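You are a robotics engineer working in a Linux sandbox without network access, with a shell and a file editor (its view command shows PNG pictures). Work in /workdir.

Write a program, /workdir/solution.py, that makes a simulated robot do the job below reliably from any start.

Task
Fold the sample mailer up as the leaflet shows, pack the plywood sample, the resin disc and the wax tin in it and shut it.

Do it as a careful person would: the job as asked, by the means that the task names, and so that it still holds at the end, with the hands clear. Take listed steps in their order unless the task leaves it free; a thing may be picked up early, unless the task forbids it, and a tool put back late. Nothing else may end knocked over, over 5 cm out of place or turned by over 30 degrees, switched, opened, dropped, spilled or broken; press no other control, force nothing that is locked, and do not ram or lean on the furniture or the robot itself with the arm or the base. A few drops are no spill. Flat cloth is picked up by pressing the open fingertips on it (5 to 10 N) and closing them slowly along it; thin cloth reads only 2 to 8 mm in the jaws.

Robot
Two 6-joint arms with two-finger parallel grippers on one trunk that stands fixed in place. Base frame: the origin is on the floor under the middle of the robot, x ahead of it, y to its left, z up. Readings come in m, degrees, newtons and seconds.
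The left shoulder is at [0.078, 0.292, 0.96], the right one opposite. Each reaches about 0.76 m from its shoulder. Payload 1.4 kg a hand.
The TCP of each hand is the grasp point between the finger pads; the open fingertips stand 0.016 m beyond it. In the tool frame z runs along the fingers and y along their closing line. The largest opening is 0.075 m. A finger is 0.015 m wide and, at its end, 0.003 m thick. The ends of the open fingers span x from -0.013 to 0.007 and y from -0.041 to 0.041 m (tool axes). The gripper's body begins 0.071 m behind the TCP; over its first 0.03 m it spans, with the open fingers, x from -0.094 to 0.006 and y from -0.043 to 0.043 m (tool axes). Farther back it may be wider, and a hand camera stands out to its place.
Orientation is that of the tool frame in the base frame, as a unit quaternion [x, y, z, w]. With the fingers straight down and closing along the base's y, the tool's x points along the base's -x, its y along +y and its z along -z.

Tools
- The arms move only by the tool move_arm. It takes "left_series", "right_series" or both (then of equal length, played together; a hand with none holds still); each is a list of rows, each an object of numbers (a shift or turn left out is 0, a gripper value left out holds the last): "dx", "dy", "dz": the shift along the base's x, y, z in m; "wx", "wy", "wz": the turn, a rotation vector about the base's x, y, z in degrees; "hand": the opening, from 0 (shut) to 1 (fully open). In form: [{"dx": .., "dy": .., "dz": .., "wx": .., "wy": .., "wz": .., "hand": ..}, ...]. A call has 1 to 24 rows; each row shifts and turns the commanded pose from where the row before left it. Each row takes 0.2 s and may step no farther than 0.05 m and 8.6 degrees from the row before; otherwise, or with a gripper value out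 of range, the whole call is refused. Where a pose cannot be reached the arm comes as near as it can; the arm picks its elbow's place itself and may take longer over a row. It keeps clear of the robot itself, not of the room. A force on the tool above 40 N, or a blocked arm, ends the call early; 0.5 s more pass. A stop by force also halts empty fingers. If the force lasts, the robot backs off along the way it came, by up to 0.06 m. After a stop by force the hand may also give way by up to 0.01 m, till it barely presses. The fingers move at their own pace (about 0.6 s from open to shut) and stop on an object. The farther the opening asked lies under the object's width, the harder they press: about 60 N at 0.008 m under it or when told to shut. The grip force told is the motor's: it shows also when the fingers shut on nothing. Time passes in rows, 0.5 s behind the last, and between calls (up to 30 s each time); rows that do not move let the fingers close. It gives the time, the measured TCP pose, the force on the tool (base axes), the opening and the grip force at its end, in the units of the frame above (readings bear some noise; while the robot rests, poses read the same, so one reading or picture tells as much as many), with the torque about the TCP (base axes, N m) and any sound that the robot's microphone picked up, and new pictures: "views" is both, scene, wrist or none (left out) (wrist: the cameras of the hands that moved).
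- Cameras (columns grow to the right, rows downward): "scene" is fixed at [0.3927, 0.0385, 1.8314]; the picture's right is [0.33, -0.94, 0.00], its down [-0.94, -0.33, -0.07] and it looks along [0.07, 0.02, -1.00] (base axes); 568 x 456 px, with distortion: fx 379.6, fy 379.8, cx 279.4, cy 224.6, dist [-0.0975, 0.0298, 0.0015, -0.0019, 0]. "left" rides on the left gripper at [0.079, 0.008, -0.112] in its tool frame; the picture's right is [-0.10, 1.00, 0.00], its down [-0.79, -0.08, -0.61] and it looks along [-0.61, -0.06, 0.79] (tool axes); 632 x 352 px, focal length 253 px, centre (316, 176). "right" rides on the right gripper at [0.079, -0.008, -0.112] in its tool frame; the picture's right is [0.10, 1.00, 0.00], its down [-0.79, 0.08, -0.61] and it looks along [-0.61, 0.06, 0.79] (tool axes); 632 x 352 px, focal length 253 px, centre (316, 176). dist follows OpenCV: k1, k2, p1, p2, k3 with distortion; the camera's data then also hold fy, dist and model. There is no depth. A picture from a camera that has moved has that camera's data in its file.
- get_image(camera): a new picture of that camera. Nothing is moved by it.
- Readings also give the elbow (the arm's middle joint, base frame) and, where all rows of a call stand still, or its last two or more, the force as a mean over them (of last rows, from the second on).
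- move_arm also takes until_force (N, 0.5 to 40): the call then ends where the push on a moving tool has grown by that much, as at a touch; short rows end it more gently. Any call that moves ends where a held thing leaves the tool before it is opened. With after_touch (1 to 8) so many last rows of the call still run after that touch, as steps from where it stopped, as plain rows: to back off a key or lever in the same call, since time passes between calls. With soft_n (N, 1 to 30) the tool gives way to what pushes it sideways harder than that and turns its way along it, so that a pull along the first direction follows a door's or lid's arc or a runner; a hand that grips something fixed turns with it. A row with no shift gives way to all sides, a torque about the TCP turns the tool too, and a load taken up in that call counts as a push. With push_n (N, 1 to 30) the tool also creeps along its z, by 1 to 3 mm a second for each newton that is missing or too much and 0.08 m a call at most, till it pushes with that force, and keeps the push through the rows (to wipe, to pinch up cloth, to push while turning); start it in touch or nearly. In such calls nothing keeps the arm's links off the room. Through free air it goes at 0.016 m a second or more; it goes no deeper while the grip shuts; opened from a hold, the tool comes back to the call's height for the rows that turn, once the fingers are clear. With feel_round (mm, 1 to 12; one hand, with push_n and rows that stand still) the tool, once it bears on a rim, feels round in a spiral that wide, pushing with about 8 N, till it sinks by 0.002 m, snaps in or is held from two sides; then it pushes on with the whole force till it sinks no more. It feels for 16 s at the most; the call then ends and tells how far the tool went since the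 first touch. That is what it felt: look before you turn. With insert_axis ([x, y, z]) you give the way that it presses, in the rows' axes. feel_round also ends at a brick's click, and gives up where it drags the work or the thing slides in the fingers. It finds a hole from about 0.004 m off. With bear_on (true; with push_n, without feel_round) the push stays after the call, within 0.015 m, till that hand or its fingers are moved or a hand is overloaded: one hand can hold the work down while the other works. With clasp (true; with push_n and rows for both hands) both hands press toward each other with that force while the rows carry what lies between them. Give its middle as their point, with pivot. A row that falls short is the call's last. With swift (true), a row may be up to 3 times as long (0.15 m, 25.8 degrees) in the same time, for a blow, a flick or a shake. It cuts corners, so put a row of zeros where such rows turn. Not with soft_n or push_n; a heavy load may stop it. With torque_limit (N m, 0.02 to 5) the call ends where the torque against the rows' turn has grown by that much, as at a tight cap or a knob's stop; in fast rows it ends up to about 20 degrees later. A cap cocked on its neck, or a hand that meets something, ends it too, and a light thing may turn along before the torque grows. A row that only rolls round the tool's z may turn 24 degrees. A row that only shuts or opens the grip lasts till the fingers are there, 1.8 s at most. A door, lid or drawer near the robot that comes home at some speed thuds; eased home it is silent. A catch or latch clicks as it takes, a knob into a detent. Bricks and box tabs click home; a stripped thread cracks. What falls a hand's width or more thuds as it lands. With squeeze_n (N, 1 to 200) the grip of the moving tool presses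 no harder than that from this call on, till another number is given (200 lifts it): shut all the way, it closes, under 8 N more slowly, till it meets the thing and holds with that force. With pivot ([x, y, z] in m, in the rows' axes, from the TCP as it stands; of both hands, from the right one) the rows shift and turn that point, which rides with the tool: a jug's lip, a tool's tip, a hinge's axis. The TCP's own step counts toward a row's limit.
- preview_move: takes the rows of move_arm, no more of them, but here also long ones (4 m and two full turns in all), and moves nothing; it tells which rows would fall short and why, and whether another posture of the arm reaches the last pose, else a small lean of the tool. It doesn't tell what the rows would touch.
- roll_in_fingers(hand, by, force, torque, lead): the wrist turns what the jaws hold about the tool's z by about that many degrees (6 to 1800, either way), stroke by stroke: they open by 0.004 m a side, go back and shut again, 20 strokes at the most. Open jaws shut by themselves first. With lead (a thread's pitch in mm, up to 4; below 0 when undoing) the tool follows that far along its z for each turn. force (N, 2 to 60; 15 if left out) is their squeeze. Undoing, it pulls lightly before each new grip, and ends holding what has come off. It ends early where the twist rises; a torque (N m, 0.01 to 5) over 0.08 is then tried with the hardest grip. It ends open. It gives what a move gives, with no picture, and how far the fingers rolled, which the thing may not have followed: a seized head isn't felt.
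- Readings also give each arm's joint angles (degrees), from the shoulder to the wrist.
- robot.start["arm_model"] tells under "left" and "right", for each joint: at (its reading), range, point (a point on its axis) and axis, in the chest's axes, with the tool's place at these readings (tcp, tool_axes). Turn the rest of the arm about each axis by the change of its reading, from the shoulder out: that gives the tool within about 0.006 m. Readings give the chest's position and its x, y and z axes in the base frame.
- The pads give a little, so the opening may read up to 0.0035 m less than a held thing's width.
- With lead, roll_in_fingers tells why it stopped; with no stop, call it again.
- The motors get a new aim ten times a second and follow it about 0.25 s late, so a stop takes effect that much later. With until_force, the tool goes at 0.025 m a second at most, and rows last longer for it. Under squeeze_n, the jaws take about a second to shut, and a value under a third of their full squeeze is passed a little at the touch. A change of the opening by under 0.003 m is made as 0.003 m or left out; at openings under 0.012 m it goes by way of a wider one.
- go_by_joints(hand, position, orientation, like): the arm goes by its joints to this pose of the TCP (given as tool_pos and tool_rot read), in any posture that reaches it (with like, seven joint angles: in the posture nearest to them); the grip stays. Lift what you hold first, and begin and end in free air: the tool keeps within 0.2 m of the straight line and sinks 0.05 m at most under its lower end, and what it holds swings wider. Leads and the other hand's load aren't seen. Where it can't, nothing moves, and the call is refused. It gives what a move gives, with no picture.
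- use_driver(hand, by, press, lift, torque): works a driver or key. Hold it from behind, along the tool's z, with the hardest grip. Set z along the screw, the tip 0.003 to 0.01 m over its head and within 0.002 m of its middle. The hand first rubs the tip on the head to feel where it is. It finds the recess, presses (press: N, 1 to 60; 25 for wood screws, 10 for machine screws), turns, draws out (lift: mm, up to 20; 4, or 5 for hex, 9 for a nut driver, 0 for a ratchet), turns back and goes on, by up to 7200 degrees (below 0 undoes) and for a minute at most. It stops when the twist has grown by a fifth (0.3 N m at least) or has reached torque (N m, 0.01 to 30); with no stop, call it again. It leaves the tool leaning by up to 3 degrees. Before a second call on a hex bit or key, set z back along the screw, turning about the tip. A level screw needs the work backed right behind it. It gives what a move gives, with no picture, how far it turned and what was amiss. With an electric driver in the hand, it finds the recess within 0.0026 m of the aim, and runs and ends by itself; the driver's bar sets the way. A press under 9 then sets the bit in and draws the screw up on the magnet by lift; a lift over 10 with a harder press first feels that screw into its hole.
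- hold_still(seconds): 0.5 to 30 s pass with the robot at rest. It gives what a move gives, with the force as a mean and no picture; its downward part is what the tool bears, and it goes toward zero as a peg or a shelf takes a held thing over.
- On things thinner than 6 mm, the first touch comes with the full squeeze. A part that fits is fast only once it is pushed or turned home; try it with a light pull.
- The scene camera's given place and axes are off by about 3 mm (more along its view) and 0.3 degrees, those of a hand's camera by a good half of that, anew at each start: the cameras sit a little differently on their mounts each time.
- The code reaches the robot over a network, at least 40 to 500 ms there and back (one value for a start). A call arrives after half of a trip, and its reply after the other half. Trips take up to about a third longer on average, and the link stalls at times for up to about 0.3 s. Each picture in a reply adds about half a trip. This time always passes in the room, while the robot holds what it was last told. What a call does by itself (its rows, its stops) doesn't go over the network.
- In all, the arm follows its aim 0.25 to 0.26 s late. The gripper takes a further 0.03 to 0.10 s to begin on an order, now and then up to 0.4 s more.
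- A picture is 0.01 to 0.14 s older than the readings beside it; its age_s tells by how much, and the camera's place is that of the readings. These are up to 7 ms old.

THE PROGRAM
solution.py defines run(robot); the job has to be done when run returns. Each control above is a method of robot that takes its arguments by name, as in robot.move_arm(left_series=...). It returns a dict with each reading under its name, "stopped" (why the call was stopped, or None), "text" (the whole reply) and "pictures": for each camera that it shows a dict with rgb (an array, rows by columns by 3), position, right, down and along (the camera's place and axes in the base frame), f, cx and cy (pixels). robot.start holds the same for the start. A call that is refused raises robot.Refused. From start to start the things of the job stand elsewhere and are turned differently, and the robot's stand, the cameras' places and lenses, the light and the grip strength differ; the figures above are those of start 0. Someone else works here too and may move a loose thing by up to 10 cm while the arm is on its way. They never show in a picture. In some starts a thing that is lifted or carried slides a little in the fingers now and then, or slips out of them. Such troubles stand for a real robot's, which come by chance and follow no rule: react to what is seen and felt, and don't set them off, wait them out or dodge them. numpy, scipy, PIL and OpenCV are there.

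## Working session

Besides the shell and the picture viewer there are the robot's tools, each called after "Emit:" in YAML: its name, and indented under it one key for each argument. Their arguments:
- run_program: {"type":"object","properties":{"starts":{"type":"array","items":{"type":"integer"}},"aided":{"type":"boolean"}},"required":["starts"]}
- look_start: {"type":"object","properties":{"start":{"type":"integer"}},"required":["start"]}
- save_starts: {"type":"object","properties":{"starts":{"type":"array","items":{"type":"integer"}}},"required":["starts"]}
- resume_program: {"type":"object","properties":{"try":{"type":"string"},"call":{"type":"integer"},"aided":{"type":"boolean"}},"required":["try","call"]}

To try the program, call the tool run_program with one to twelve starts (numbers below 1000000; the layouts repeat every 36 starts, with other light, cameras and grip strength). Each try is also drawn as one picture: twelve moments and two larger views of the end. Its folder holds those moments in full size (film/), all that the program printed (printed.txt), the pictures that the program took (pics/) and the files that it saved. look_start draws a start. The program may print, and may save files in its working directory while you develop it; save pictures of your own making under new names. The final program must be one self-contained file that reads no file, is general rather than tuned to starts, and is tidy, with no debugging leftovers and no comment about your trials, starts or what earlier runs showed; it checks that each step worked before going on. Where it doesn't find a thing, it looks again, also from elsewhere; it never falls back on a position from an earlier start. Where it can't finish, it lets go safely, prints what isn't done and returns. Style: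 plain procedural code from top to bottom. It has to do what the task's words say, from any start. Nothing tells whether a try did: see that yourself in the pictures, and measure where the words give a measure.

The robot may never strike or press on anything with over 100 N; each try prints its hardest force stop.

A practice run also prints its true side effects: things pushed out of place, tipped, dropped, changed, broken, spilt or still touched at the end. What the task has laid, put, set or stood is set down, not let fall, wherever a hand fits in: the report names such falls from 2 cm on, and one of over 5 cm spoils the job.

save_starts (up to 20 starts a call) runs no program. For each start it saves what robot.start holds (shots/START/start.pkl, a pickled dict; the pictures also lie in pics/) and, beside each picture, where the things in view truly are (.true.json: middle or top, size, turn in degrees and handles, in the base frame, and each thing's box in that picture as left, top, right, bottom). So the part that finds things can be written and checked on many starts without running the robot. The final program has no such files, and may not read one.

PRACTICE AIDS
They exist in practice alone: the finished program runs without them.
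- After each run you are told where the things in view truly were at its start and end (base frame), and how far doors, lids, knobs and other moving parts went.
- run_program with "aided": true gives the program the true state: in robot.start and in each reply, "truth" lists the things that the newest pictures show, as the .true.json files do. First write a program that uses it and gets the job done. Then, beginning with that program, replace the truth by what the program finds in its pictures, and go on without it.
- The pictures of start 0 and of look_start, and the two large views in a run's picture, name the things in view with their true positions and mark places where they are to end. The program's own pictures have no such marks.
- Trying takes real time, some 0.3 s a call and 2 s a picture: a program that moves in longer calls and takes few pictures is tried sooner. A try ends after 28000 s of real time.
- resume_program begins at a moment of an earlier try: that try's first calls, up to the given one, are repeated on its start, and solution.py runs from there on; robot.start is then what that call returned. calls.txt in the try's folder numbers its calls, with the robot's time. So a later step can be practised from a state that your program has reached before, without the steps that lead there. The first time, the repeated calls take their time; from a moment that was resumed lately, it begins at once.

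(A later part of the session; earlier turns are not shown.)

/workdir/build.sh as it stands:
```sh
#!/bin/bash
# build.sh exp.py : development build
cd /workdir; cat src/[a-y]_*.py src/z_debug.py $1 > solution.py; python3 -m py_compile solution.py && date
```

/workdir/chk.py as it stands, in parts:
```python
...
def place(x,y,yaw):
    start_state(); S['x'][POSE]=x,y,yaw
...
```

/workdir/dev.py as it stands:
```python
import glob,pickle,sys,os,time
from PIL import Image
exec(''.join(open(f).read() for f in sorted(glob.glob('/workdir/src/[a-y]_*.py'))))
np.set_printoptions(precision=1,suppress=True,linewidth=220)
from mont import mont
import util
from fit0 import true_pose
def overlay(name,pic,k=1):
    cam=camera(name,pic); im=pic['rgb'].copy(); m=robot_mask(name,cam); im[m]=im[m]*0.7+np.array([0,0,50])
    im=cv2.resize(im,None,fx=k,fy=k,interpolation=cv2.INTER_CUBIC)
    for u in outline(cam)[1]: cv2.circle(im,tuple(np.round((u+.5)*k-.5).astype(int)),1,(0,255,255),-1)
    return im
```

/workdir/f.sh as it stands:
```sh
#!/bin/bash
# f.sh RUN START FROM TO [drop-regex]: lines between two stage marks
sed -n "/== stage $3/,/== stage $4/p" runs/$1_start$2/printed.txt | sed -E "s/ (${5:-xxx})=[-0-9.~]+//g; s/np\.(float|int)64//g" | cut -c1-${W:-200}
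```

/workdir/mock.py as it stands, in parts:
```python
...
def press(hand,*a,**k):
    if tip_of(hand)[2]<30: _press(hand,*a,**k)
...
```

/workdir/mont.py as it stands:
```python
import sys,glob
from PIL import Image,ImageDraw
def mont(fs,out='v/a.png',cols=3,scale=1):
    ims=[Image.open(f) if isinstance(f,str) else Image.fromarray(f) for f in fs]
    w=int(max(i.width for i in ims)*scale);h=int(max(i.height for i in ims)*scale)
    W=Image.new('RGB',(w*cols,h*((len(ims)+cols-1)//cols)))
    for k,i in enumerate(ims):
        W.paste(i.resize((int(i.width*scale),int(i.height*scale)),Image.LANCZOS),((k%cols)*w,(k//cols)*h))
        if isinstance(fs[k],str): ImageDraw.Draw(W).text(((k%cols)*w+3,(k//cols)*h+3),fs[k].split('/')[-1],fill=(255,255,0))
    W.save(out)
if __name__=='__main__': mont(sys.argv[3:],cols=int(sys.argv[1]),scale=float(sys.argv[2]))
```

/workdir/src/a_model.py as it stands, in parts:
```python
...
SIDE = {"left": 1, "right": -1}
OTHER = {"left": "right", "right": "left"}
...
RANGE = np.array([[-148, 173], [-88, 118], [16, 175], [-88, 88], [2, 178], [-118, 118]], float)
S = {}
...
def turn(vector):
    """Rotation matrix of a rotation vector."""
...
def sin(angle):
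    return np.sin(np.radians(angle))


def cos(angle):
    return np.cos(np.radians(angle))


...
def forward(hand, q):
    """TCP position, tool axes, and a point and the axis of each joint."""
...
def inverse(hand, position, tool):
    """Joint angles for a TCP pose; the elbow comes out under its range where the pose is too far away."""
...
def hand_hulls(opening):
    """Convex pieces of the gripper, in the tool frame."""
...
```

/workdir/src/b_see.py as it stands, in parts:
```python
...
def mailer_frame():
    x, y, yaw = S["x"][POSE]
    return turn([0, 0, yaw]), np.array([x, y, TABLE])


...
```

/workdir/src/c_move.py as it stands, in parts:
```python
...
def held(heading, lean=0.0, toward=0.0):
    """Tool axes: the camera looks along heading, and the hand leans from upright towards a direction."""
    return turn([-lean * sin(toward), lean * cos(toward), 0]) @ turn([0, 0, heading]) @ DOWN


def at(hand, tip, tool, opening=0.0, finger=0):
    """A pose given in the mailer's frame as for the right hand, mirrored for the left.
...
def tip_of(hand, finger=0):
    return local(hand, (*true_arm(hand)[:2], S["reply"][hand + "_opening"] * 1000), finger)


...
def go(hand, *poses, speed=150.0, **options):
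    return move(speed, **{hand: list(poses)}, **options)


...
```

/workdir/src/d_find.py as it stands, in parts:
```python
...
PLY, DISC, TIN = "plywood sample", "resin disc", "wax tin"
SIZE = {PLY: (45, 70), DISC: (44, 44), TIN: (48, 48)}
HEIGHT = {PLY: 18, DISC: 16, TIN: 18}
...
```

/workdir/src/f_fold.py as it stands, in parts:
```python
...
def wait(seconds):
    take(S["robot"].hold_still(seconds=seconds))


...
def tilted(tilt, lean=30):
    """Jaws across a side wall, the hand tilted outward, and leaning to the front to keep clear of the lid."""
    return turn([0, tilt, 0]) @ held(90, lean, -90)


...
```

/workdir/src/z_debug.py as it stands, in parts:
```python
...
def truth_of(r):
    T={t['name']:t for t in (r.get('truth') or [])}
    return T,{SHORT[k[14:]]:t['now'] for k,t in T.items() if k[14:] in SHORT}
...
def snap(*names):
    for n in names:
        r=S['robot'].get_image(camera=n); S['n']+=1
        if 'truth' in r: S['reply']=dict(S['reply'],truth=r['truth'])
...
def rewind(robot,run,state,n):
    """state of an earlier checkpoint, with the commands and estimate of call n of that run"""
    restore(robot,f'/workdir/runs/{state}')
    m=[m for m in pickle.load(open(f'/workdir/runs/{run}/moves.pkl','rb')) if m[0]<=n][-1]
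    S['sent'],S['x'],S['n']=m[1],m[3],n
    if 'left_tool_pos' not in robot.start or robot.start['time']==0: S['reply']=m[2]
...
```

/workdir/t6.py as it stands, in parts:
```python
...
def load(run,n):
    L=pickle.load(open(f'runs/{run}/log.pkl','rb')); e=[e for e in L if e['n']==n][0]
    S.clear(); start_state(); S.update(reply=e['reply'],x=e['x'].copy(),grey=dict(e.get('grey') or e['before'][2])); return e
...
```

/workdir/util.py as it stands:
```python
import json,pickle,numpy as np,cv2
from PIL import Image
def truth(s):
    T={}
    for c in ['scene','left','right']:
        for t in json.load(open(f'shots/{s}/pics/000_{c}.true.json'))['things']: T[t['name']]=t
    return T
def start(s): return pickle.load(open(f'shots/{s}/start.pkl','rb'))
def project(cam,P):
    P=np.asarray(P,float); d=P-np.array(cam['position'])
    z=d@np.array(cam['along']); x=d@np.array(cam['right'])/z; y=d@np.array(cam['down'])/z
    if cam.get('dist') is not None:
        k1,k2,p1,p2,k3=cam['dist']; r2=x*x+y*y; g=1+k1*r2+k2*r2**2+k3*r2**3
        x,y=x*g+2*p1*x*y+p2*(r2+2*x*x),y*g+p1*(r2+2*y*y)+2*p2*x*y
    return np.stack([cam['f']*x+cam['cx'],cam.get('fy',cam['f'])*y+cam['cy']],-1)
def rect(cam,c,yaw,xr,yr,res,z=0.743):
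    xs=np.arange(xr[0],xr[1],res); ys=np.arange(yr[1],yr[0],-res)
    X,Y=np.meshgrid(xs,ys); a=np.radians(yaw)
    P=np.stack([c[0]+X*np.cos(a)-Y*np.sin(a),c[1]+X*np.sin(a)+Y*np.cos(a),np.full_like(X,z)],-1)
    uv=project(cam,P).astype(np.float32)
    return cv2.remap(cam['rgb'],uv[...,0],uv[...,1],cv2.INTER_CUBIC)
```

```bash
cd /workdir
cat >> src/z_debug.py <<'E'
def full(hand,tag,cams=('scene','left','right')):
    A={}
    for c in cams: snap(c); A.update(truth_of(S['reply'])[1])
    o,t,i=[A.get(hand+' '+k,np.nan) for k in('outer','top','inner')]; r=S['reply']
    print(f"#{S['n']} {tag} O={o:.1f} T={t:.1f} I={i:.1f} x={98.2+58*cos(o)+6.9*cos(o+t)+59.2*cos(o+t+i):.1f} fr={A.get('front',np.nan):.1f} bk={A.get('back',np.nan):.1f}",*[f"| {h[0]} {tip_of(h)} F{np.array(r[h+'_force'])} o{r[h+'_opening']*1000:.1f} g{r[h+'_grip_force']:.0f}" for h in (hand,OTHER[hand])],flush=True)
E
cat > exp.py <<'E'


def experiment(robot):
    rewind(robot,'060_start0','060_start0/state_343.pkl',420)
    hand,holder='left','right'
    def across(hand, x, opening, z, y=0,lean=32):
        return at(hand, (x, y, z), tilted(0, lean), opening)
    both=lambda tag: full(hand,tag)
    tool = held(90, 31, -65)
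    go(holder, at(holder, (50, -4, 30), tool), at(holder, (60, -10, 105), tool), across(holder,95,30,90,0))
    go(holder, across(holder,95,30,60,-10), across(holder,95,30,24,-12)); both('straddle')
    go(hand, across(hand,95, 13, 12), squeeze_n=200)
    go(hand, across(hand,95, 13, 36))
    go(holder, across(holder,95,0,24,-12),squeeze_n=12)
    go(holder, across(holder,95,0,7,-6),speed=30); both('front ear')
    go(hand, across(hand,95, 7, 36))
    for z in (26,14):
        go(hand, across(hand,95, 7, z),speed=30); both(f'z {z}')
    go(holder, across(holder,95,24,14,-6),squeeze_n=200)
    go(holder, across(holder,95,24,24,22)); both('front ear free')
    go(hand, across(hand,95, 7, 12),squeeze_n=6)
    go(holder, across(holder,95,0,24,22),squeeze_n=14)
    go(holder, across(holder,95,0,7,16),speed=30); both('back ear')
    go(hand, across(hand,95, 7, 2),speed=30); both('drag')
    go(hand, across(hand,95, 18, 12)); both('open')
    wait(3); both('waited')
    wall=94.5
    go(hand, at(hand, (wall, -7, 78), tilted(0), 30), at(hand, (wall - 6, -7, 78), tilted(0)))
    go(hand, at(hand, (wall - 6, -7, 64), tilted(0)));  both('touch')
    press(hand, 10, 4); both('pressed')
E
./build.sh exp.py
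```

```text
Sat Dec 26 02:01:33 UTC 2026
```

Emit:
resume_program:
  try: "060_start0"
  call: 420
  aided: true

```text
start 0: the program ran to its end; ended at 576 s after 52 calls; force stops 3, the hardest at 47 N; side effects: sample box right front ear is still touched; sample box right back ear is still touched; sample box left roll is still touched; picture: runs/064_start0/film.png
truly, at the start (base frame, m): sample mailer middle [0.485, 0.105, 0.741], turned -11.0 degrees; plywood sample middle [0.366, -0.074, 0.749], turned -64.0 degrees; sample mailer inside top [0.486, 0.109, 0.743], turned -11.0 degrees; resin disc middle [0.378, -0.205, 0.748], turned -20.0 degrees; wax tin middle [0.426, 0.418, 0.749], turned 174.0 degrees; sample mailer left front ear middle [0.358, 0.055, 0.741], turned to -0.0 degrees (shut 90.0, open 0.0); sample mailer left inner wall middle [0.298, 0.142, 0.741], turned to -0.0 degrees (shut 90.0, open 0.0); sample mailer left wall top middle [0.328, 0.136, 0.741], turned to -0.0 degrees (shut 90.0, open 0.0); sample mailer left outer wall middle [0.36, 0.13, 0.741], turned to -0.0 degrees (shut 90.0, open 0.0); sample mailer front wall middle [0.471, 0.031, 0.741], turned to 0.0 degrees (shut 90.0, open 0.0); sample mailer left back ear middle [0.387, 0.2, 0.741], turned to 0.0 degrees (shut 90.0, open 0.0); sample mailer left lid wing middle [0.408, 0.272, 0.741], turned to 0.0 degrees (shut 90.0, open 0.0); sample mailer back wall middle [0.5, 0.18, 0.741], turned to -0.0 degrees (shut 90.0, open 0.0); sample mailer lid middle [0.514, 0.252, 0.741], turned to -0.0 degrees (shut 90.0, open 0.0); sample mailer right front ear middle [0.584, 0.011, 0.741], turned to -0.0 degrees (shut 90.0, open 0.0); sample mailer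 tuck flap middle [0.527, 0.321, 0.741], turned to -0.0 degrees (shut 90.0, open 0.0)
truly, at the end (base frame, m): sample mailer middle [0.417, 0.011, 0.742], turned -88.0 degrees; plywood sample middle [0.379, -0.409, 0.749], turned -90.0 degrees; sample mailer inside top [0.421, 0.012, 0.743], turned -88.0 degrees; resin disc middle [0.512, -0.408, 0.748], turned -61.0 degrees; wax tin middle [0.426, 0.418, 0.749], turned 174.0 degrees; sample mailer right front ear middle [0.393, -0.083, 0.77], turned to 93.1 degrees (shut 90.0, open 0.0); sample mailer right back ear middle [0.449, -0.081, 0.771], turned to 92.5 degrees (shut 90.0, open 0.0); sample mailer left wall top middle [0.413, 0.106, 0.799], turned to 94.8 degrees (shut 90.0, open 0.0); sample mailer right outer wall middle [0.422, -0.116, 0.742], turned to 0.7 degrees (shut 90.0, open 0.0); sample mailer left front ear middle [0.385, 0.105, 0.77], turned to 89.5 degrees (shut 90.0, open 0.0); sample mailer left inner wall middle [0.413, 0.103, 0.771], turned to 85.2 degrees (shut 90.0, open 0.0); sample mailer left outer wall middle [0.413, 0.11, 0.771], turned to 90.0 degrees (shut 90.0, open 0.0); sample mailer right wall top middle [0.423, -0.148, 0.743], turned to 0.9 degrees (shut 90.0, open 0.0); sample mailer left back ear middle [0.442, 0.108, 0.77], turned to 89.5 degrees (shut 90.0, open 0.0); sample mailer left lid wing middle [0.459, 0.119, 0.844], turned to 23.4 degrees (shut 90.0, open 0.0); sample mailer right lid wing middle [0.476, -0.094, 0.844], turned to -1.3 degrees (shut 90.0, open 0.0)
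truly, parts that move: sample mailer left front ear turns from 90 (shut) to 0 (open) degrees: -0 at the start, -0 to 89.9 on the way, 89.5 at the end; sample mailer left inner wall turns from 90 (shut) to 0 (open) degrees: -0 at the start, -0 to 113.3 on the way, 85.2 at the end; sample mailer left wall top turns from 90 (shut) to 0 (open) degrees: -0 at the start, -0 to 94.8 on the way, 94.8 at the end; sample mailer left outer wall turns from 90 (shut) to 0 (open) degrees: -0 at the start, -0 to 90.4 on the way, 90 at the end; sample mailer front wall turns from 90 (shut) to 0 (open) degrees: 0 at the start, 0 to 80.2 on the way, 79.5 at the end; sample mailer left back ear turns from 90 (shut) to 0 (open) degrees: 0 at the start, 0 to 89.9 on the way, 89.5 at the end; sample mailer left lid wing turns from 90 (shut) to 0 (open) degrees: 0 at the start, 0 to 25.6 on the way, 23.4 at the end; sample mailer back wall turns from 90 (shut) to 0 (open) degrees: -0 at the start, -0 to 76.6 on the way, 76.6 at the end
#425 straddle O=90.1 T=66.7 I=113.3 x=91.9 fr=80.2 bk=nan | l [91.3  0.8 13.2] F[ 1.2 -0.2 -0.1] o8.3 g60 | r [96.1 -9.8 24.2] F[-1.   0.5  2. ] o30.0 g0
#432 front ear O=89.6 T=70.6 I=105.5 x=87.7 fr=nan bk=nan | l [94.   0.  37.4] F[ 0.5 -0.5 -1.7] o12.5 g0 | r [93.7 -3.5  8.8] F[-5.  -1.1  7.6] o2.6 g15
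#437 z 26 O=90.0 T=70.4 I=109.7 x=91.8 fr=nan bk=nan | l [94.6  2.7 33.1] F[-7.8  1.3 12.8] o8.6 g34 | r [93.5 -2.9  8.7] F[-2.5 -0.5  5.9] o2.6 g15
   !! 438 ['stopped in row 2 (left hand): the force on the tool passed its limit at 43 N (the readings are from after the stop); the commanded pose is now the measured one']
#441 z 14 O=90.4 T=71.7 I=108.5 x=91.8 fr=nan bk=nan | l [94.5  4.  32.9] F[-6.   2.5 13.2] o8.6 g35 | r [92.6 -2.8  9.5] F[0.1 0.  0.3] o2.6 g15
#446 front ear free O=90.4 T=71.6 I=108.5 x=91.7 fr=nan bk=nan | l [94.3  4.2 32.9] F[-6.1  2.3 13.9] o8.6 g34 | r [95.3 22.3 24.1] F[-3.  -1.1  0.7] o23.8 g0
   !! 447 ['stopped in row 1 (left hand): the force on the tool passed its limit at 47 N (the readings are from after the stop); the commanded pose is now the measured one']
#452 back ear O=89.9 T=72.2 I=108.0 x=91.8 fr=nan bk=nan | l [93.   9.8 32.8] F[-1.7  0.3  2.1] o8.6 g33 | r [91.3 24.1 16.1] F[-5.4  1.3 14.5] o2.6 g25
   !! 453 ['heard: click', 'stopped in row 6 (left hand): the force on the tool passed its limit at 44 N (the readings are from after the stop); the commanded pose is now the measured one']
#456 drag O=90.3 T=94.2 I=86.3 x=91.8 fr=nan bk=nan | l [94.3 14.  28.8] F[-5.3  2.4  9.3] o8.9 g35 | r [91.2 25.7 16.7] F[-1.3 -0.5  1.1] o2.6 g23
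#460 open O=89.5 T=94.2 I=85.1 x=90.6 fr=nan bk=nan | l [94.7  0.9 10.9] F[ 1.8 -0.4  2.8] o17.8 g0 | r [91.2 25.5 16.5] F[-1.6  0.   1.4] o2.6 g23
#464 waited O=89.5 T=94.2 I=85.1 x=90.6 fr=nan bk=nan | l [94.3  0.9 10.5] F[ 1.3 -1.4  1.9] o17.8 g1 | r [91.2 25.5 16.4] F[-1.4 -0.5  1.6] o2.3 g23
#469 touch O=90.0 T=94.8 I=85.2 x=91.3 fr=nan bk=nan | l [ 90.6 -12.4  63.1] F[-3.5  1.5 15.5] o0.0 g13 | r [91.4 25.5 16.5] F[-0.9  0.1  0.8] o2.6 g23
#472 pressed O=90.0 T=94.8 I=85.2 x=91.3 fr=nan bk=nan | l [ 90.6 -12.4  63.1] F[-3.5  1.5 15.5] o0.0 g13 | r [91.4 25.5 16.5] F[-0.9  0.1  0.8] o2.6 g23
```

```bash
cd /workdir; cat runs/064*/printed.txt | cut -c1-200
```

```text
#425 straddle O=90.1 T=66.7 I=113.3 x=91.9 fr=80.2 bk=nan | l [91.3  0.8 13.2] F[ 1.2 -0.2 -0.1] o8.3 g60 | r [96.1 -9.8 24.2] F[-1.   0.5  2. ] o30.0 g0
#432 front ear O=89.6 T=70.6 I=105.5 x=87.7 fr=nan bk=nan | l [94.   0.  37.4] F[ 0.5 -0.5 -1.7] o12.5 g0 | r [93.7 -3.5  8.8] F[-5.  -1.1  7.6] o2.6 g15
#437 z 26 O=90.0 T=70.4 I=109.7 x=91.8 fr=nan bk=nan | l [94.6  2.7 33.1] F[-7.8  1.3 12.8] o8.6 g34 | r [93.5 -2.9  8.7] F[-2.5 -0.5  5.9] o2.6 g15
   !! 438 ['stopped in row 2 (left hand): the force on the tool passed its limit at 43 N (the readings are from after the stop); the commanded pose is now the measured one']
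#441 z 14 O=90.4 T=71.7 I=108.5 x=91.8 fr=nan bk=nan | l [94.5  4.  32.9] F[-6.   2.5 13.2] o8.6 g35 | r [92.6 -2.8  9.5] F[0.1 0.  0.3] o2.6 g15
#446 front ear free O=90.4 T=71.6 I=108.5 x=91.7 fr=nan bk=nan | l [94.3  4.2 32.9] F[-6.1  2.3 13.9] o8.6 g34 | r [95.3 22.3 24.1] F[-3.  -1.1  0.7] o23.8 g0
   !! 447 ['stopped in row 1 (left hand): the force on the tool passed its limit at 47 N (the readings are from after the stop); the commanded pose is now the measured one']
#452 back ear O=89.9 T=72.2 I=108.0 x=91.8 fr=nan bk=nan | l [93.   9.8 32.8] F[-1.7  0.3  2.1] o8.6 g33 | r [91.3 24.1 16.1] F[-5.4  1.3 14.5] o2.6 g25
   !! 453 ['heard: click', 'stopped in row 6 (left hand): the force on the tool passed its limit at 44 N (the readings are from after the stop); the commanded pose is now the measured one']
#456 drag O=90.3 T=94.2 I=86.3 x=91.8 fr=nan bk=nan | l [94.3 14.  28.8] F[-5.3  2.4  9.3] o8.9 g35 | r [91.2 25.7 16.7] F[-1.3 -0.5  1.1] o2.6 g23
#460 open O=89.5 T=94.2 I=85.1 x=90.6 fr=nan bk=nan | l [94.7  0.9 10.9] F[ 1.8 -0.4  2.8] o17.8 g0 | r [91.2 25.5 16.5] F[-1.6  0.   1.4] o2.6 g23
#464 waited O=89.5 T=94.2 I=85.1 x=90.6 fr=nan bk=nan | l [94.3  0.9 10.5] F[ 1.3 -1.4  1.9] o17.8 g1 | r [91.2 25.5 16.4] F[-1.4 -0.5  1.6] o2.3 g23
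#469 touch O=90.0 T=94.8 I=85.2 x=91.3 fr=nan bk=nan | l [ 90.6 -12.4  63.1] F[-3.5  1.5 15.5] o0.0 g13 | r [91.4 25.5 16.5] F[-0.9  0.1  0.8] o2.6 g23
#472 pressed O=90.0 T=94.8 I=85.2 x=91.3 fr=nan bk=nan | l [ 90.6 -12.4  63.1] F[-3.5  1.5 15.5] o0.0 g13 | r [91.4 25.5 16.5] F[-0.9  0.1  0.8] o2.6 g23
```

```bash
cd /workdir && cat > d11.py <<'E'
# d11.py RUN A B hand: wall angles from the ears' true middles
import sys,pickle,glob
exec(open('/workdir/dev.py').read()); exec(open('/workdir/src/z_debug.py').read())
run,a,b,hand=sys.argv[1],int(sys.argv[2]),int(sys.argv[3]),sys.argv[4]
for n,sent,r,x in pickle.load(open(glob.glob(f'runs/{run}*/moves.pkl')[0],'rb')):
    if a<=n<=b:
        T,A=truth_of(r); m=T.get('sample mailer')
        if n==a and len(sys.argv)>5: print(m,T.get(f'sample mailer {hand} front ear'))
        out=[]
        for w in('front','back'):
            e=T.get(f'sample mailer {hand} {w} ear') or T.get(f'sample mailer {OTHER[hand]} {w} ear')
            out.append(f"{w} {A.get(w,np.nan):.1f} earz {e['centre'][2]*1000-740 if e else np.nan:.1f}")
        print(n,f"T={A.get(hand+' top',np.nan):.1f}",*out,m and m['centre'],m and m['tilt'])
E
python3 d11.py 063 422 456 left v; python3 d11.py 064 426 457 left; python3 d11.py 060_start20 404 413 left
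```

```text
{'name': 'sample mailer', 'centre': [0.408, 0.012, 0.742], 'size': [0.196, 0.093, 0.003], 'yaw': -90.0, 'tilt': 0, 'foot_top_z': [0.74, 0.743]} {'name': 'sample mailer left front ear', 'centre': [0.377, 0.107, 0.772], 'handles': [[0.392, 0.107, 0.771]], 'moves': 'turns', 'axis': [0.17, 0.0, -0.99], 'pivot': [0.357, 0.107, 0.771], 'now': 89.6, 'shut_open': [90.0, 0.0]}
422 T=66.7 front nan earz 32.0 back nan earz 33.0 [0.408, 0.012, 0.742] 0
424 T=69.4 front nan earz 32.0 back nan earz 33.0 [0.406, 0.016, 0.741] 0
425 T=69.3 front nan earz 60.0 back nan earz 46.0 [0.405, 0.017, 0.759] 13
427 T=70.7 front nan earz 50.0 back nan earz 35.0 [0.407, 0.013, 0.753] 13
429 T=71.0 front nan earz 49.0 back nan earz 35.0 [0.407, 0.013, 0.752] 13
431 T=70.9 front nan earz 44.0 back nan earz 34.0 [0.409, 0.013, 0.749] 9
433 T=70.8 front nan earz 35.0 back nan earz 33.0 [0.412, 0.014, 0.743] 2
437 T=69.8 front nan earz 33.0 back nan earz 33.0 [0.412, 0.014, 0.742] 0
439 T=70.3 front nan earz 32.0 back nan earz 33.0 [0.412, 0.014, 0.741] 0
441 T=72.1 front nan earz 32.0 back nan earz 33.0 [0.413, 0.014, 0.741] 0
443 T=73.3 front nan earz 32.0 back nan earz 33.0 [0.413, 0.014, 0.741] 0
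445 T=74.7 front nan earz 32.0 back nan earz 33.0 [0.413, 0.013, 0.741] 0
447 T=73.6 front nan earz 32.0 back nan earz 33.0 [0.413, 0.013, 0.742] 0
449 T=73.6 front nan earz 32.0 back nan earz 32.0 [0.413, 0.013, 0.741] 0
451 T=73.6 front nan earz 32.0 back nan earz 32.0 [0.413, 0.013, 0.741] 0
452 T=70.7 front nan earz 32.0 back nan earz 32.0 [0.413, 0.013, 0.741] 0
453 T=71.0 front nan earz 32.0 back nan earz 32.0 [0.413, 0.013, 0.741] 0
454 T=71.5 front nan earz 32.0 back nan earz 32.0 [0.413, 0.013, 0.741] 0
456 T=72.1 front nan earz 32.0 back nan earz 32.0 [0.413, 0.013, 0.741] 0
426 T=68.9 front 80.2 earz 32.0 back nan earz 33.0 [0.407, 0.016, 0.742] 0
427 T=69.3 front 79.5 earz 57.0 back nan earz 50.0 [0.404, 0.018, 0.756] 8
428 T=70.6 front 79.5 earz 50.0 back nan earz 43.0 [0.404, 0.013, 0.753] 6
429 T=70.5 front nan earz 31.0 back nan earz 34.0 [0.406, 0.013, 0.742] 0
433 T=69.7 front nan earz 32.0 back nan earz 35.0 [0.407, 0.013, 0.743] 1
434 T=70.4 front nan earz 30.0 back nan earz 33.0 [0.407, 0.013, 0.741] 0
438 T=71.7 front nan earz 30.0 back nan earz 33.0 [0.408, 0.013, 0.742] 0
442 T=71.6 front nan earz 30.0 back nan earz 33.0 [0.408, 0.013, 0.741] 0
443 T=71.6 front nan earz 30.0 back nan earz 33.0 [0.408, 0.013, 0.741] 0
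447 T=73.0 front nan earz 31.0 back nan earz 33.0 [0.412, 0.012, 0.742] 1
448 T=73.0 front nan earz 31.0 back nan earz 33.0 [0.412, 0.012, 0.742] 1
449 T=72.2 front nan earz 31.0 back nan earz 32.0 [0.416, 0.013, 0.742] 0
453 T=94.2 front nan earz 30.0 back nan earz 31.0 [0.418, 0.013, 0.742] 0
457 T=94.2 front nan earz 30.0 back nan earz 31.0 [0.418, 0.012, 0.742] 0
404 T=77.9 front 80.6 earz 32.0 back 78.4 earz 32.0 [0.404, 0.008, 0.741] 0
405 T=78.0 front 80.6 earz 32.0 back 78.5 earz 32.0 [0.404, 0.008, 0.741] 0
406 T=78.0 front 80.6 earz 32.0 back 78.5 earz 32.0 [0.404, 0.009, 0.741] 0
407 T=78.0 front 80.6 earz 32.0 back 78.6 earz 32.0 [0.404, 0.009, 0.741] 0
408 T=80.1 front 80.6 earz 32.0 back 78.7 earz 32.0 [0.405, 0.009, 0.741] 0
409 T=81.6 front 87.4 earz 30.0 back 79.2 earz 32.0 [0.405, 0.009, 0.741] 0
410 T=86.2 front 88.2 earz 30.0 back 87.8 earz 30.0 [0.405, 0.009, 0.741] 0
411 T=94.8 front 88.3 earz 30.0 back 87.8 earz 30.0 [0.405, 0.009, 0.741] 0
413 T=94.4 front 88.3 earz 30.0 back 87.9 earz 30.0 [0.405, 0.009, 0.741] 0
```

```bash
cd /workdir
cat chk.py mock.py dev.py; W=220 ./f.sh 060 20 7 8 | grep -vE "guess|pic " | sed -E 's/ (front|back|L[A-Z]+|R[A-Z]+)=[-0-9.~]+//g' | cut -c1-220
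```

```text
# offline clearance checks
exec(open('/workdir/dev.py').read())
from scipy.spatial import cKDTree, ConvexHull
def hull_pts(P,step=5):
    out=[]
    for tri in ConvexHull(P,qhull_options='QJ').simplices:
        a,b,c=P[tri]; n=int(max(np.linalg.norm(a-b),np.linalg.norm(a-c),np.linalg.norm(b-c))/step)+1
        for i in range(n+1):
            for j in range(n+1-i): out.append(a+(b-a)*i/n+(c-a)*j/n)
    out=np.array(out); return out[np.unique(np.round(out/3),axis=0,return_index=True)[1]]
_HP={}
def hand_pts(op):
    op=round(op/3)*3
    if op not in _HP:
        H=hand_hulls(op); _HP[op]=(hull_pts(H[0],7),np.vstack([hull_pts(h,4) for h in H[1:]]))
    return _HP[op]
def line(a,b,r,n=10): return np.c_[np.linspace(a,b,n),np.full(n,r)]
def arm_spheres(hand,pose):
    p,t,op=pose; q=inverse(hand,p,t); _,_,J,AX=forward(hand,q); body,fing=hand_pts(op); s=SIDE[hand]
    L=lambda v:p+t@np.array(v,float)
    return {'finger':np.c_[p+fing@t.T,np.zeros(len(fing))],'body':np.c_[p+body@t.T,np.zeros(len(body))],
      'motor':line(L([-44,0,-125]),J[4],38),'cam':line(L([0,0,-130]),L([85,8*s,-120]),16),'yawmotor':line(J[4]+AX[4]*s*35,J[4]+AX[4]*s*64,33,4),'wrist':line(J[4],J[3],42),'fore':line(J[2],J[3],42,20),'upper':line(J[1],J[2],45,20)}
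def gap(A,B):
    if A[0,3]==0 and B[0,3]==0: return cKDTree(A[:,:3]).query(B[:,:3])[0].min()
    return cKDTree(A[:,:3]).query(B[:,:3])[0].min()-A[0,3]-B[0,3]
def hands_gap(pl,pr):
    A,B=arm_spheres('left',pl),arm_spheres('right',pr)
    return min((gap(a,b),ka,kb) for ka,a in A.items() for kb,b in B.items())
def chest_gap(hand,pose):
    A=arm_spheres(hand,pose); best=[]
    for k,a in A.items():
        if k in('upper',): continue
        d=np.maximum(0,np.maximum(np.array([-130,-400,850])-a[:,:3],a[:,:3]-[168,400,920])); best.append(((np.linalg.norm(d,axis=1)-a[:,3]).min(),k))
    return min(best)
def table_gap(hand,pose):
    return min(((a[:,2]-a[:,3]).min()-TABLE,k) for k,a in arm_spheres(hand,pose).items() if k!='finger')
def panel_gaps(hand,pose,angles,limit=10):
    r,o=mailer_frame(); F=panel_frames(angles); out={}
    A=arm_spheres(hand,pose)
    for n,(a,b) in F.items():
        poly=PANELS[n][3][:,:2]; e=np.roll(poly,-1,0)-poly; nn=np.c_[e[:,1],-e[:,0]]/np.linalg.norm(e,axis=1)[:,None]
        if n=='front': poly=poly[[0,-3,-2,-1]]; e=np.roll(poly,-1,0)-poly; nn=np.c_[e[:,1],-e[:,0]]/np.linalg.norm(e,axis=1)[:,None]
        for k,P in A.items():
            l=((P[:,:3]-o)@r-b)@a
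            d2=((l[:,None,:2]-poly)*nn).sum(2).max(1); dz=abs(l[:,2]-CARD/2)-CARD/2
            d=np.where((d2<0)&(dz<0),np.maximum(d2,dz),np.hypot(np.maximum(d2,0),np.maximum(dz,0)))-P[:,3]
            if d.min()<limit: out[n+'/'+k]=round(float(d.min()))
    return out
def place(x,y,yaw):
    start_state(); S['x'][POSE]=x,y,yaw
def report(tag,angles=None,**poses):
    txt=tag+': '
    for h,p in poses.items():
        q=inverse(h,p[0],p[1]); m=np.minimum(q-RANGE[:,0],RANGE[:,1]-q); c=chest_gap(h,p); t=table_gap(h,p)
        txt+=f"{h[0].upper()} m{m.min():.0f}(j{m.argmin()+1})"+(f" chest{c[0]:.0f}{c[1]}" if c[0]<60 else '')+(f" table{t[0]:.0f}{t[1]}" if t[0]<30 else '')+' '
        if angles is not None: txt+=str(panel_gaps(h,p,angles))+' '
    if len(poses)==2:
        g=hands_gap(poses['left'],poses['right']); txt+=f"hands {g[0]:.0f} {g[1]}-{g[2]}"
    print(txt)

def tipm(hand,pose,finger=0):
    r,o=mailer_frame(); s=-SIDE[hand]
    return r.T@(pose[0]+pose[1]@(TIP+[0,s*finger*pose[2]/2,0])-o)*[s,1,1]
def mir(A): return {k.replace('right','LL').replace('left','right').replace('LL','left'):v for k,v in A.items()}
# mock.py [x y yaw] : runs solution.py on a kinematic robot; tells reach, chest, table, hand-hand and (with -p) panel gaps
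import sys,os,pickle,numpy as np,traceback
args=[a for a in sys.argv[1:] if not a.startswith('-') or a[1].isdigit()]; PAN='-p' in sys.argv; VERB='-v' in sys.argv
pose=[float(a) for a in args[:3]] if args else [393,75,-89]
os.makedirs('/tmp/mock',exist_ok=True); os.chdir('/tmp/mock')
exec(open('/workdir/solution.py').read())
_c=open('/workdir/chk.py').read(); exec(_c[_c.index('from scipy.spatial'):_c.index('def place(')])
class Mock:
    class Refused(Exception): pass
    def __init__(s):
        s.start=pickle.load(open('/workdir/shots/15/start.pkl','rb')); s.t=0; s.n=0; s.f=dict(left=0,right=0)
        s.start['truth']=[dict(name='sample mailer',centre=[pose[0]/1000,pose[1]/1000,.741],yaw=pose[2],tilt=0)]
        s.p={h:[np.array(s.start[h+'_tool_pos'])*1000,Rotation.from_quat(s.start[h+'_tool_rot']).as_matrix(),75.] for h in HANDS}
    def reply(s,stopped=None):
        r=dict(s.start,time=s.t,stopped=stopped,text='',pictures={})
        for h,(p,t,o) in s.p.items():
            low=min((p+t@(TIP+[0,f*o/2,0]))[2] for f in(1,-1))-TABLE; s.f[h]=max(0,2-low)*5; p=p+[0,0,max(0,2-low)]
            r.update({h+'_force':[0,0,s.f[h]],h+'_tool_pos':p/1000,h+'_tool_rot':Rotation.from_matrix(t).as_quat(),h+'_opening':o/1000,h+'_joint angles':np.insert(inverse(h,p,t),2,0)})
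        return r
    def move_arm(s,**k):
        ser={h:k[h+'_series'] for h in HANDS if h+'_series' in k}; n=max(map(len,ser.values())); assert 1<=n<=24
        s.t+=.6; worst={}; stop=None
        def note(key,v,lim):
            if v<lim: worst[key]=min(worst.get(key,99),round(v))
        for i in range(n):
            s.t+=.2
            for h,rows in ser.items():
                r=rows[i]; d=np.array([r.get(a,0) for a in('dx','dy','dz')])*1000; w=np.array([r.get(a,0) for a in('wx','wy','wz')],float)
                assert np.linalg.norm(d)<=50.01 and np.linalg.norm(w)<=8.6,(d,w)
                P=s.p[h]; P[0]=P[0]+d; P[1]=turn(w)@P[1]; P[2]=r.get('hand',P[2]/75)*75
                low=min((P[0]+P[1]@(TIP+[0,f*P[2]/2,0]))[2] for f in(1,-1))-TABLE
                if 'until_force' in k and low<0: P[0][2]-=low; stop='touch'
                if 'push_n' in k and low<15: P[0][2]-=low-3
                q=inverse(h,P[0],P[1]); m=np.minimum(q-RANGE[:,0],RANGE[:,1]-q); note(f'{h[0]} j{m.argmin()+1}',m.min(),10)
                if not QUIET and (i%2==0 or i==n-1):
                    c=chest_gap(h,P); note(f'{h[0]} chest {c[1]}',c[0],32); c=table_gap(h,P); note(f'{h[0]} table {c[1]}',c[0],12)
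                    if PAN:
                        for kk,v in panel_gaps(h,P,{**folds(),**LIVE},4).items(): note(f'{h[0]} {kk}',v,4)
            if not QUIET and (i%2==0 or i==n-1):
                if apart(balls('left',s.p['left']),balls('right',s.p['right']))<45:
                    g=hands_gap(s.p['left'],s.p['right']); note(f'hands {g[1]}-{g[2]}',g[0],28)
            if stop: break
        for key in [k for k,v in worst.items() if k.endswith('/finger') and v>=-1 and any(w in k for w in ('bottom',))]: del worst[key]
        if worst and not QUIET:
            st=[f"{f.name}:{f.lineno}" for f in traceback.extract_stack() if f.filename=='<string>' and f.name not in('move','go','run','<lambda>','follow','travel','hold','let_go')][-2:]
            for kk,v in worst.items(): WARN.setdefault(st[0].split(':')[0]+'>'+st[-1] if len(st)>1 and not st[-1].startswith('press') else st[0],{}).setdefault(kk,[]).append(v)
        return s.reply(stop)
    def hold_still(s,seconds): s.t+=seconds; return s.reply()
    def get_image(s,camera): s.t+=.3; return dict(s.reply(),pictures=s.start['pictures'])
LIVE={}; QUIET=False; WARN={}
_against=against; _expect=expect; _follow=follow; FOLLOWING=[0]
def against(hand,panel,spot,angles,*a,**k):
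    if FOLLOWING[0]: LIVE.clear(); LIVE.update({n.replace('right',hand):v for n,v in angles.items()})
    return _against(hand,panel,spot,angles,*a,**k)
def follow(*a,**k):
    FOLLOWING[0]=1; r=_follow(*a,**k); FOLLOWING[0]=0; LIVE.clear(); return r
def use_picture(name,picture): return 1.0
best_guess=lambda *a:False
shoot=lambda name:None
things=tab=lambda *a:None
def find_item(item,view,near=None,reach=0,level=0): return 0.9,(S['items'][item] if level<10 else np.array([*near[:2],S['x'][2]]))
holds=lambda item:True
if not VERB: say=est=lambda *a,**k:None
checkpoint=lambda:None
_press=press
def press(hand,*a,**k):
    if tip_of(hand)[2]<30: _press(hand,*a,**k)
_free_edge=free_edge
def free_edge(*a):
    p=_free_edge(*a); p[2]=max(p[2],21); return p
_take2=take
def take(reply):
    S["clicks"]+=1; return _take2(reply)
m=Mock(); begin(m); S['x'][POSE]=pose; S['edge']=210; S['leaflet']=np.zeros((len(XS),len(YS)),np.uint8)
S['items']={PLY:np.array([380,-410,90.]),DISC:np.array([280,-410,90.]),TIN:np.array([300,410,90.])}
for h in HANDS: m.p[h]=list(aside(h)); S['sent'][h]=aside(h)
S['reply']=m.reply()
sel=[int(c) for a in sys.argv if a.startswith('-s') for c in a[2:]]
_ma=m.move_arm
for k,stage in enumerate(STAGES):
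    if k==0: continue
    QUIET=bool(sel) and k not in sel
    if not QUIET: print('stage',k)
    stage()
    for w,d in WARN.items(): print('  ',w,{kk:min(v) for kk,v in d.items()})
    WARN.clear()
    if sel and k>=max(sel): break
print('mock ok, sim time',round(m.t))
import glob,pickle,sys,os,time
from PIL import Image
exec(''.join(open(f).read() for f in sorted(glob.glob('/workdir/src/[a-y]_*.py'))))
np.set_printoptions(precision=1,suppress=True,linewidth=220)
from mont import mont
import util
from fit0 import true_pose
def overlay(name,pic,k=1):
    cam=camera(name,pic); im=pic['rgb'].copy(); m=robot_mask(name,cam); im[m]=im[m]*0.7+np.array([0,0,50])
    im=cv2.resize(im,None,fx=k,fy=k,interpolation=cv2.INTER_CUBIC)
    for u in outline(cam)[1]: cv2.circle(im,tuple(np.round((u+.5)*k-.5).astype(int)),1,(0,255,255),-1)
    return im
== stage 7
#508 588s/1114 see plywood sample 0.80 [ 378. -412.  -91.] was [ 380. -410.   90.] grasp ((0.0), 30) lid=-1.5 flap=1.2 M[409.   6. 741.] -92 t
#511 593s/1120 lifted plywood sample R [420.3 -15.8  33.8] F[ 0.3 -0.2 -2.8] o44 lid=-1.5 flap=1.2 M[409.   6. 741.] -92 t0
#516 597s/1129 in hand plywood sample 0.73 [-1.  -0.   1.6] R [184.  -20.6  42.7] F[-3.  -1.7  0.4] o44 M[409.   6. 741.] -92 t0
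   true ply [ 382. -178.  786.] y-92 t0 res [ 497. -411.  748.] y39 t0 wax [316. 389. 749.] y103 t0 | est ply [ 378. -412.  -91.] res [ 500. -410.   90.] wax [321. 389.   0.]
#521 604s/1142 lowered R [ 2.1  2.2 13.9] F[-1.7 -1.8  1.2] o44 lid=-1.5 M[409.   6. 743.] -92 t2
#527 609s/1153 released R [1.1 2.1 7.8] F[-0.3 -0.6  2.2] o52 lid=-2.1 M[411.   7. 742.] -93 t0
#530 611s/1157 packed plywood sample 0.36 [ 42.8 -14.1 -78.4] R [ 2.5 -1.6 82.8] F[ 1.6  0.7 -2.6] o51 lid=-1.5 flap=1.2 M[411.   7. 741.] -93
   true ply [414.   3. 752.] y-95 t0 res [ 497. -411.  748.] y39 t0 wax [316. 389. 749.] y103 t0 | est ply [414.8   4.1   0. ] res [ 500. -410.   90.] wax [321. 389.   0.]
#533 617s/1164 see resin disc 0.74 [ 498. -414.    0.] was [ 500. -410.   90.] grasp ((45.96375653207352), 0) lid=-1.5 flap=1.2 M[411.
#535 618s/1167 see resin disc 0.78 [ 498. -414.    0.] was [ 498. -414.    0.] grasp ((45.41108126712537), 0) lid=-1.5 flap=1.2 M[411.
#538 623s/1173 lifted resin disc R [416.1 103.6  33.7] F[ 4.4 -0.3 -2.8] o42 lid=-1.5 flap=1.2 M[411.   7. 741.] -93 t0
#543 627s/1182 in hand resin disc 0.64 [ -1.   -0.  -87.2] R [184.9 -18.2  44.5] F[-3.5 -2.4  0.3] o42 M[411.   7. 741.] -93 t0
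   true ply [414.   3. 752.] y-95 t0 res [ 383. -177.  785.] y81 t11 wax [316. 389. 749.] y103 t0 | est ply [414.8   4.1   0. ] res [ 498. -414.    0.] wax [321. 389.   0.]
#548 634s/1193 lowered R [53.9  8.1 14. ] F[-2.5 -3.6  2.1] o42 lid=-4.2 M[411.   7. 741.] -93 t0
#551 637s/1199 released R [52.3  9.6 12.7] F[-2.1 -1.9  1.2] o50 lid=-3.4 M[411.   7. 742.] -93 t1
#554 638s/1204 packed resin disc 0.66 [ 50.9  10.1 -87.2] R [58.8  6.4 83.2] F[ 0.6  0.6 -1.9] o50 lid=-1.4 flap=-0.8 M[411.   7. 741.] -93 t0
   true ply [414.   3. 752.] y-95 t0 res [417. -49. 751.] y81 t0 wax [316. 389. 749.] y103 t0 | est ply [414.8   4.1   0. ] res [420.4 -44.3   0. ] wax [321. 389.   0.]
#557 644s/1210 see wax tin 0.80 [324. 391.   0.] was [321. 389.   0.] grasp ((-41.170820383554386), 0) lid=-1.4 flap=-0.8 M[411.   7. 741.] -9
#560 649s/1216 lifted wax tin L [ 379.3 -109.2   33.4] F[ 1.4 -0.8 -2.9] o45 lid=-1.4 flap=-0.8 M[411.   7. 741.] -93 t0
#565 652s/1225 in hand wax tin 0.61 [ -0.9   2.1 -86.3] L [184.3 -23.6  43.7] F[-2.   0.7 -0.7] o45 M[411.   7. 741.] -93 t0
   true ply [414.   3. 752.] y-95 t0 res [417. -49. 751.] y81 t0 wax [397. 189. 789.] y53 t11 | est ply [414.8   4.1   0. ] res [420.4 -44.3   0. ] wax [324. 391.   0.]
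   !! 569 ['the left forearm leant on something, up to 12 N']
#569 658s/1235 lowered L [43.9 23.6 24.2] F[-3.6  2.2  9. ] o45 lid=7.7 M[412.   7. 749.] -93 t9
   !! 570 ['the left forearm leant on something, up to 17 N']
#570 659s/1237 released L [42.5 23.1 23.9] F[-4.2  2.7 10.8] o54 lid=3.8 M[415.   9. 745.] -96 t5
   !! 571 ['the left forearm leant on something, up to 11 N']
#573 661s/1242 packed wax tin 0.80 [ 42.2  27.4 -86.3] L [52.1  4.6 82.7] F[ 3.4 -2.6 -1.8] o54 lid=-1.5 M[415.   9. 741.] -96 t0
   true ply [419.   2. 752.] y-99 t0 res [419. -48. 751.] y79 t0 wax [441.  46. 752.] y48 t0 | est ply [414.8   4.1   0. ] res [420.4 -44.3   0. ] wax [427.5  49.9   0. ]
   checkpoint 574
== stage 8
```

```bash
cd /workdir && cat > t8.py <<'E'
exec(open('/workdir/chk.py').read())
from scipy.optimize import differential_evolution
import warnings; warnings.simplefilter('ignore')
place(408,0,-90)
def boxd(P,lo,hi):
    q=np.maximum(np.array(lo)-P,P-np.array(hi)); return np.linalg.norm(np.maximum(q,0),axis=1)+np.minimum(q.max(1),0)
WALLS=[((-95,-48,0),(95,-45.2,59)),((-95,45.2,0),(95,49,59)),((90,-46,0),(100,46,61)),((-100,-46,0),(-90,46,61)),((-135,47,60),(135,52,142)),((-81,48,60),(81,56,201))]
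FP={}
def fpts(op):
    if op not in FP:
        z=np.arange(14,-71,-4.); back,thick=(np.interp(-z,(-14,12,60,71),v) for v in((-5,-25.6,-60,-80),(2.3,6.4,24,24)))
        FP[op]=np.vstack([np.c_[back+(7-back)*a,s*(op/2+thick*b),z] for a in(0,.25,.5,.75,1) for b in(0,1) for s in(1,-1)]+[hand_hulls(op)[0]])
    return FP[op]
def clear(item,hand,x,y,heading,lean,tilt,before,verbose=False):
    tool=held(heading,lean,heading+180); tool=turn(tilt*np.array([cos(heading),sin(heading),0]))@tool
    s=-SIDE[hand]; op=SIZE[item][0]+6
    p,t,_=at(hand,(x*s,y,2.6+8+abs(sin(tilt))*SIZE[item][0]/2),tool,op); r,o=mailer_frame()
    P=(p+fpts(op)@t.T-o)@r
    q=inverse(hand,p,t); _,_,J,AX=forward(hand,q)
    M=(np.array([J[4]+AX[4]*SIDE[hand]*k for k in(0,35,50,64)])-o)@r
    d={'wall':min(boxd(P,*w).min() for w in WALLS),'motor':(min(boxd(M,*w).min() for w in WALLS[4:])-33)/2,'joint':min((q-RANGE[:,0]).min(),(RANGE[:,1]-q).min())/2}
    rad=SIZE[item][0]/2; ry=SIZE[item][1]/2
    d['wing']=80-abs(x)-rad+3; d['flap']=y-ry+38+3; d['back']=45-y-ry
    for it,(bx,by) in before.items():
        if it==PLY:
            d['f-ply']=boxd(P,(bx-22.5,by-35,0),(bx+22.5,by+35,20.6)).min(); d['ply']=boxd(np.array([[x,y,10]]),(bx-22.5,by-35,0),(bx+22.5,by+35,20.6))[0]-rad
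        else:
            R=SIZE[it][0]/2; h=np.hypot(P[:,0]-bx,P[:,1]-by)-R; v=P[:,2]-2.6-HEIGHT[it]
            d['f-'+it[:3]]=(np.hypot(np.maximum(h,0),np.maximum(v,0))+np.minimum(np.maximum(h,v),0)).min(); d[it[:3]]=np.hypot(x-bx,y-by)-R-rad
    if verbose: print(item,hand,np.array([x,y,heading,lean,tilt]),{k:round(float(v),1) for k,v in d.items()})
    return min(d.values())
if __name__=='__main__':
    T=float(sys.argv[1]); plyx=eval(sys.argv[2])
    def f(v,verbose=False):
        a=clear(PLY,'right',v[0],v[1],90,v[2],0,{},verbose); b=clear(DISC,'right',*v[3:8],{PLY:v[:2]},verbose); c=clear(TIN,'left',*v[8:13],{PLY:v[:2],DISC:v[3:5]},verbose)
        return -min(a,b,c)-0.05*(a+b+c)
    B=[plyx,(-3,10),(20,34)]+[(-58,58),(-16,22),(40,200),(-10,38),(-T,T)]*2
    r=differential_evolution(f,B,popsize=8,maxiter=int(sys.argv[3]),seed=int(sys.argv[4]),polish=False,tol=0); print(r.fun); f(r.x,True)
E
(time timeout 550 python3 t8.py 10 "(25,52)" 250 1) 2>&1 | tail -8 &
(timeout 550 python3 t8.py 12 "(-6,6)" 250 1) 2>&1 | tail -5; wait
```

```text
-2.2637089531492465
plywood sample right [-2.6  1.9 90.  32.4  0. ] {'wall': 8.1, 'motor': 16.1, 'joint': 32.6, 'wing': 57.9, 'flap': 7.9, 'back': 8.1}
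resin disc right [-50.8  11.4 177.8  12.4 -11.9] {'wall': 3.4, 'motor': 5.0, 'joint': 27.3, 'wing': 10.2, 'flap': 30.4, 'back': 11.6, 'f-ply': 17.8, 'ply': 3.7}
wax tin left [ 54.6  11.9 176.5  16.5 -12. ] {'wall': 1.6, 'motor': 3.9, 'joint': 30.0, 'wing': 4.4, 'flap': 28.9, 'back': 9.1, 'f-ply': 25.9, 'ply': 10.7, 'f-res': 75.7, 'res': 59.4}
-4.3251169716179945
plywood sample right [41.7  0.8 90.  28.8  0. ] {'wall': 3.7, 'motor': 9.3, 'joint': 33.4, 'wing': 18.8, 'flap': 6.8, 'back': 9.2}
resin disc right [-55.6 -14.9  93.8  23.8   9.7] {'wall': 4.0, 'motor': 11.4, 'joint': 35.3, 'wing': 5.4, 'flap': 4.1, 'back': 37.9, 'f-ply': 38.2, 'ply': 52.8}
wax tin left [-16.6  16.9  96.1  37.9  -8.5] {'wall': 5.5, 'motor': 18.4, 'joint': 29.5, 'wing': 42.4, 'flap': 33.9, 'back': 4.1, 'f-ply': 3.9, 'ply': 11.8, 'f-res': 5.3, 'res': 4.3}

real	1m2.774s
user	1m1.936s
sys	0m0.160s
```

```bash
cd /workdir && cat > t9.py <<'E'
exec(open('/workdir/t8.py').read().split("if __name__")[0])
T=float(sys.argv[1])
def f(v,verbose=False):
    a=clear(PLY,'right',v[0],v[1],90,v[2],v[13],{},verbose); b=clear(DISC,sys.argv[3],*v[3:8],{PLY:v[:2]},verbose); c=clear(TIN,'left',*v[8:13],{PLY:v[:2],DISC:v[3:5]},verbose)
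    return -min(a+2,b+1.5,c)-0.05*(a+b+c)
B=[(25,58),(-3,10),(20,34)]+[(-62,0),(-16,22),(55,125),(15,40),(-T,T)]*2+[(-T,T)]
r=differential_evolution(f,B,popsize=8,maxiter=300,seed=int(sys.argv[2]),polish=False,tol=0); print(r.fun); f(r.x,True)
E
(timeout 550 python3 t9.py 10 1 right) 2>&1 | tail -5 &
(timeout 550 python3 t9.py 14 2 right) 2>&1 | tail -5; wait
```

```text
-7.343511085933871
plywood sample right [ 54.7   1.5  90.   30.9 -13.3] {'wall': 5.2, 'motor': 11.7, 'joint': 29.0, 'wing': 5.8, 'flap': 7.5, 'back': 8.5}
resin disc right [-55.7 -11.7  95.2  26.2  10.9] {'wall': 5.0, 'motor': 13.5, 'joint': 37.1, 'wing': 5.3, 'flap': 7.3, 'back': 34.7, 'f-ply': 47.4, 'ply': 66.0}
wax tin left [ -8.6  14.4  92.2  36.4 -13.7] {'wall': 6.6, 'motor': 16.4, 'joint': 26.9, 'wing': 50.4, 'flap': 31.4, 'back': 6.6, 'f-ply': 6.5, 'ply': 16.8, 'f-res': 6.5, 'res': 7.9}
-6.504712431771734
plywood sample right [52.4  0.3 90.  32.5 -9.9] {'wall': 3.8, 'motor': 15.3, 'joint': 29.8, 'wing': 8.1, 'flap': 6.3, 'back': 9.7}
resin disc right [-54.2  18.6  95.1  40.    9.8] {'wall': 4.4, 'motor': 21.0, 'joint': 34.0, 'wing': 6.8, 'flap': 37.6, 'back': 4.4, 'f-ply': 40.8, 'ply': 62.1}
wax tin left [ -7.9 -10.9  90.1  24.1   0.3] {'wall': 5.8, 'motor': 8.1, 'joint': 33.5, 'wing': 51.1, 'flap': 6.1, 'back': 31.9, 'f-ply': 6.5, 'ply': 13.8, 'f-res': 6.0, 'res': 8.9}
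```

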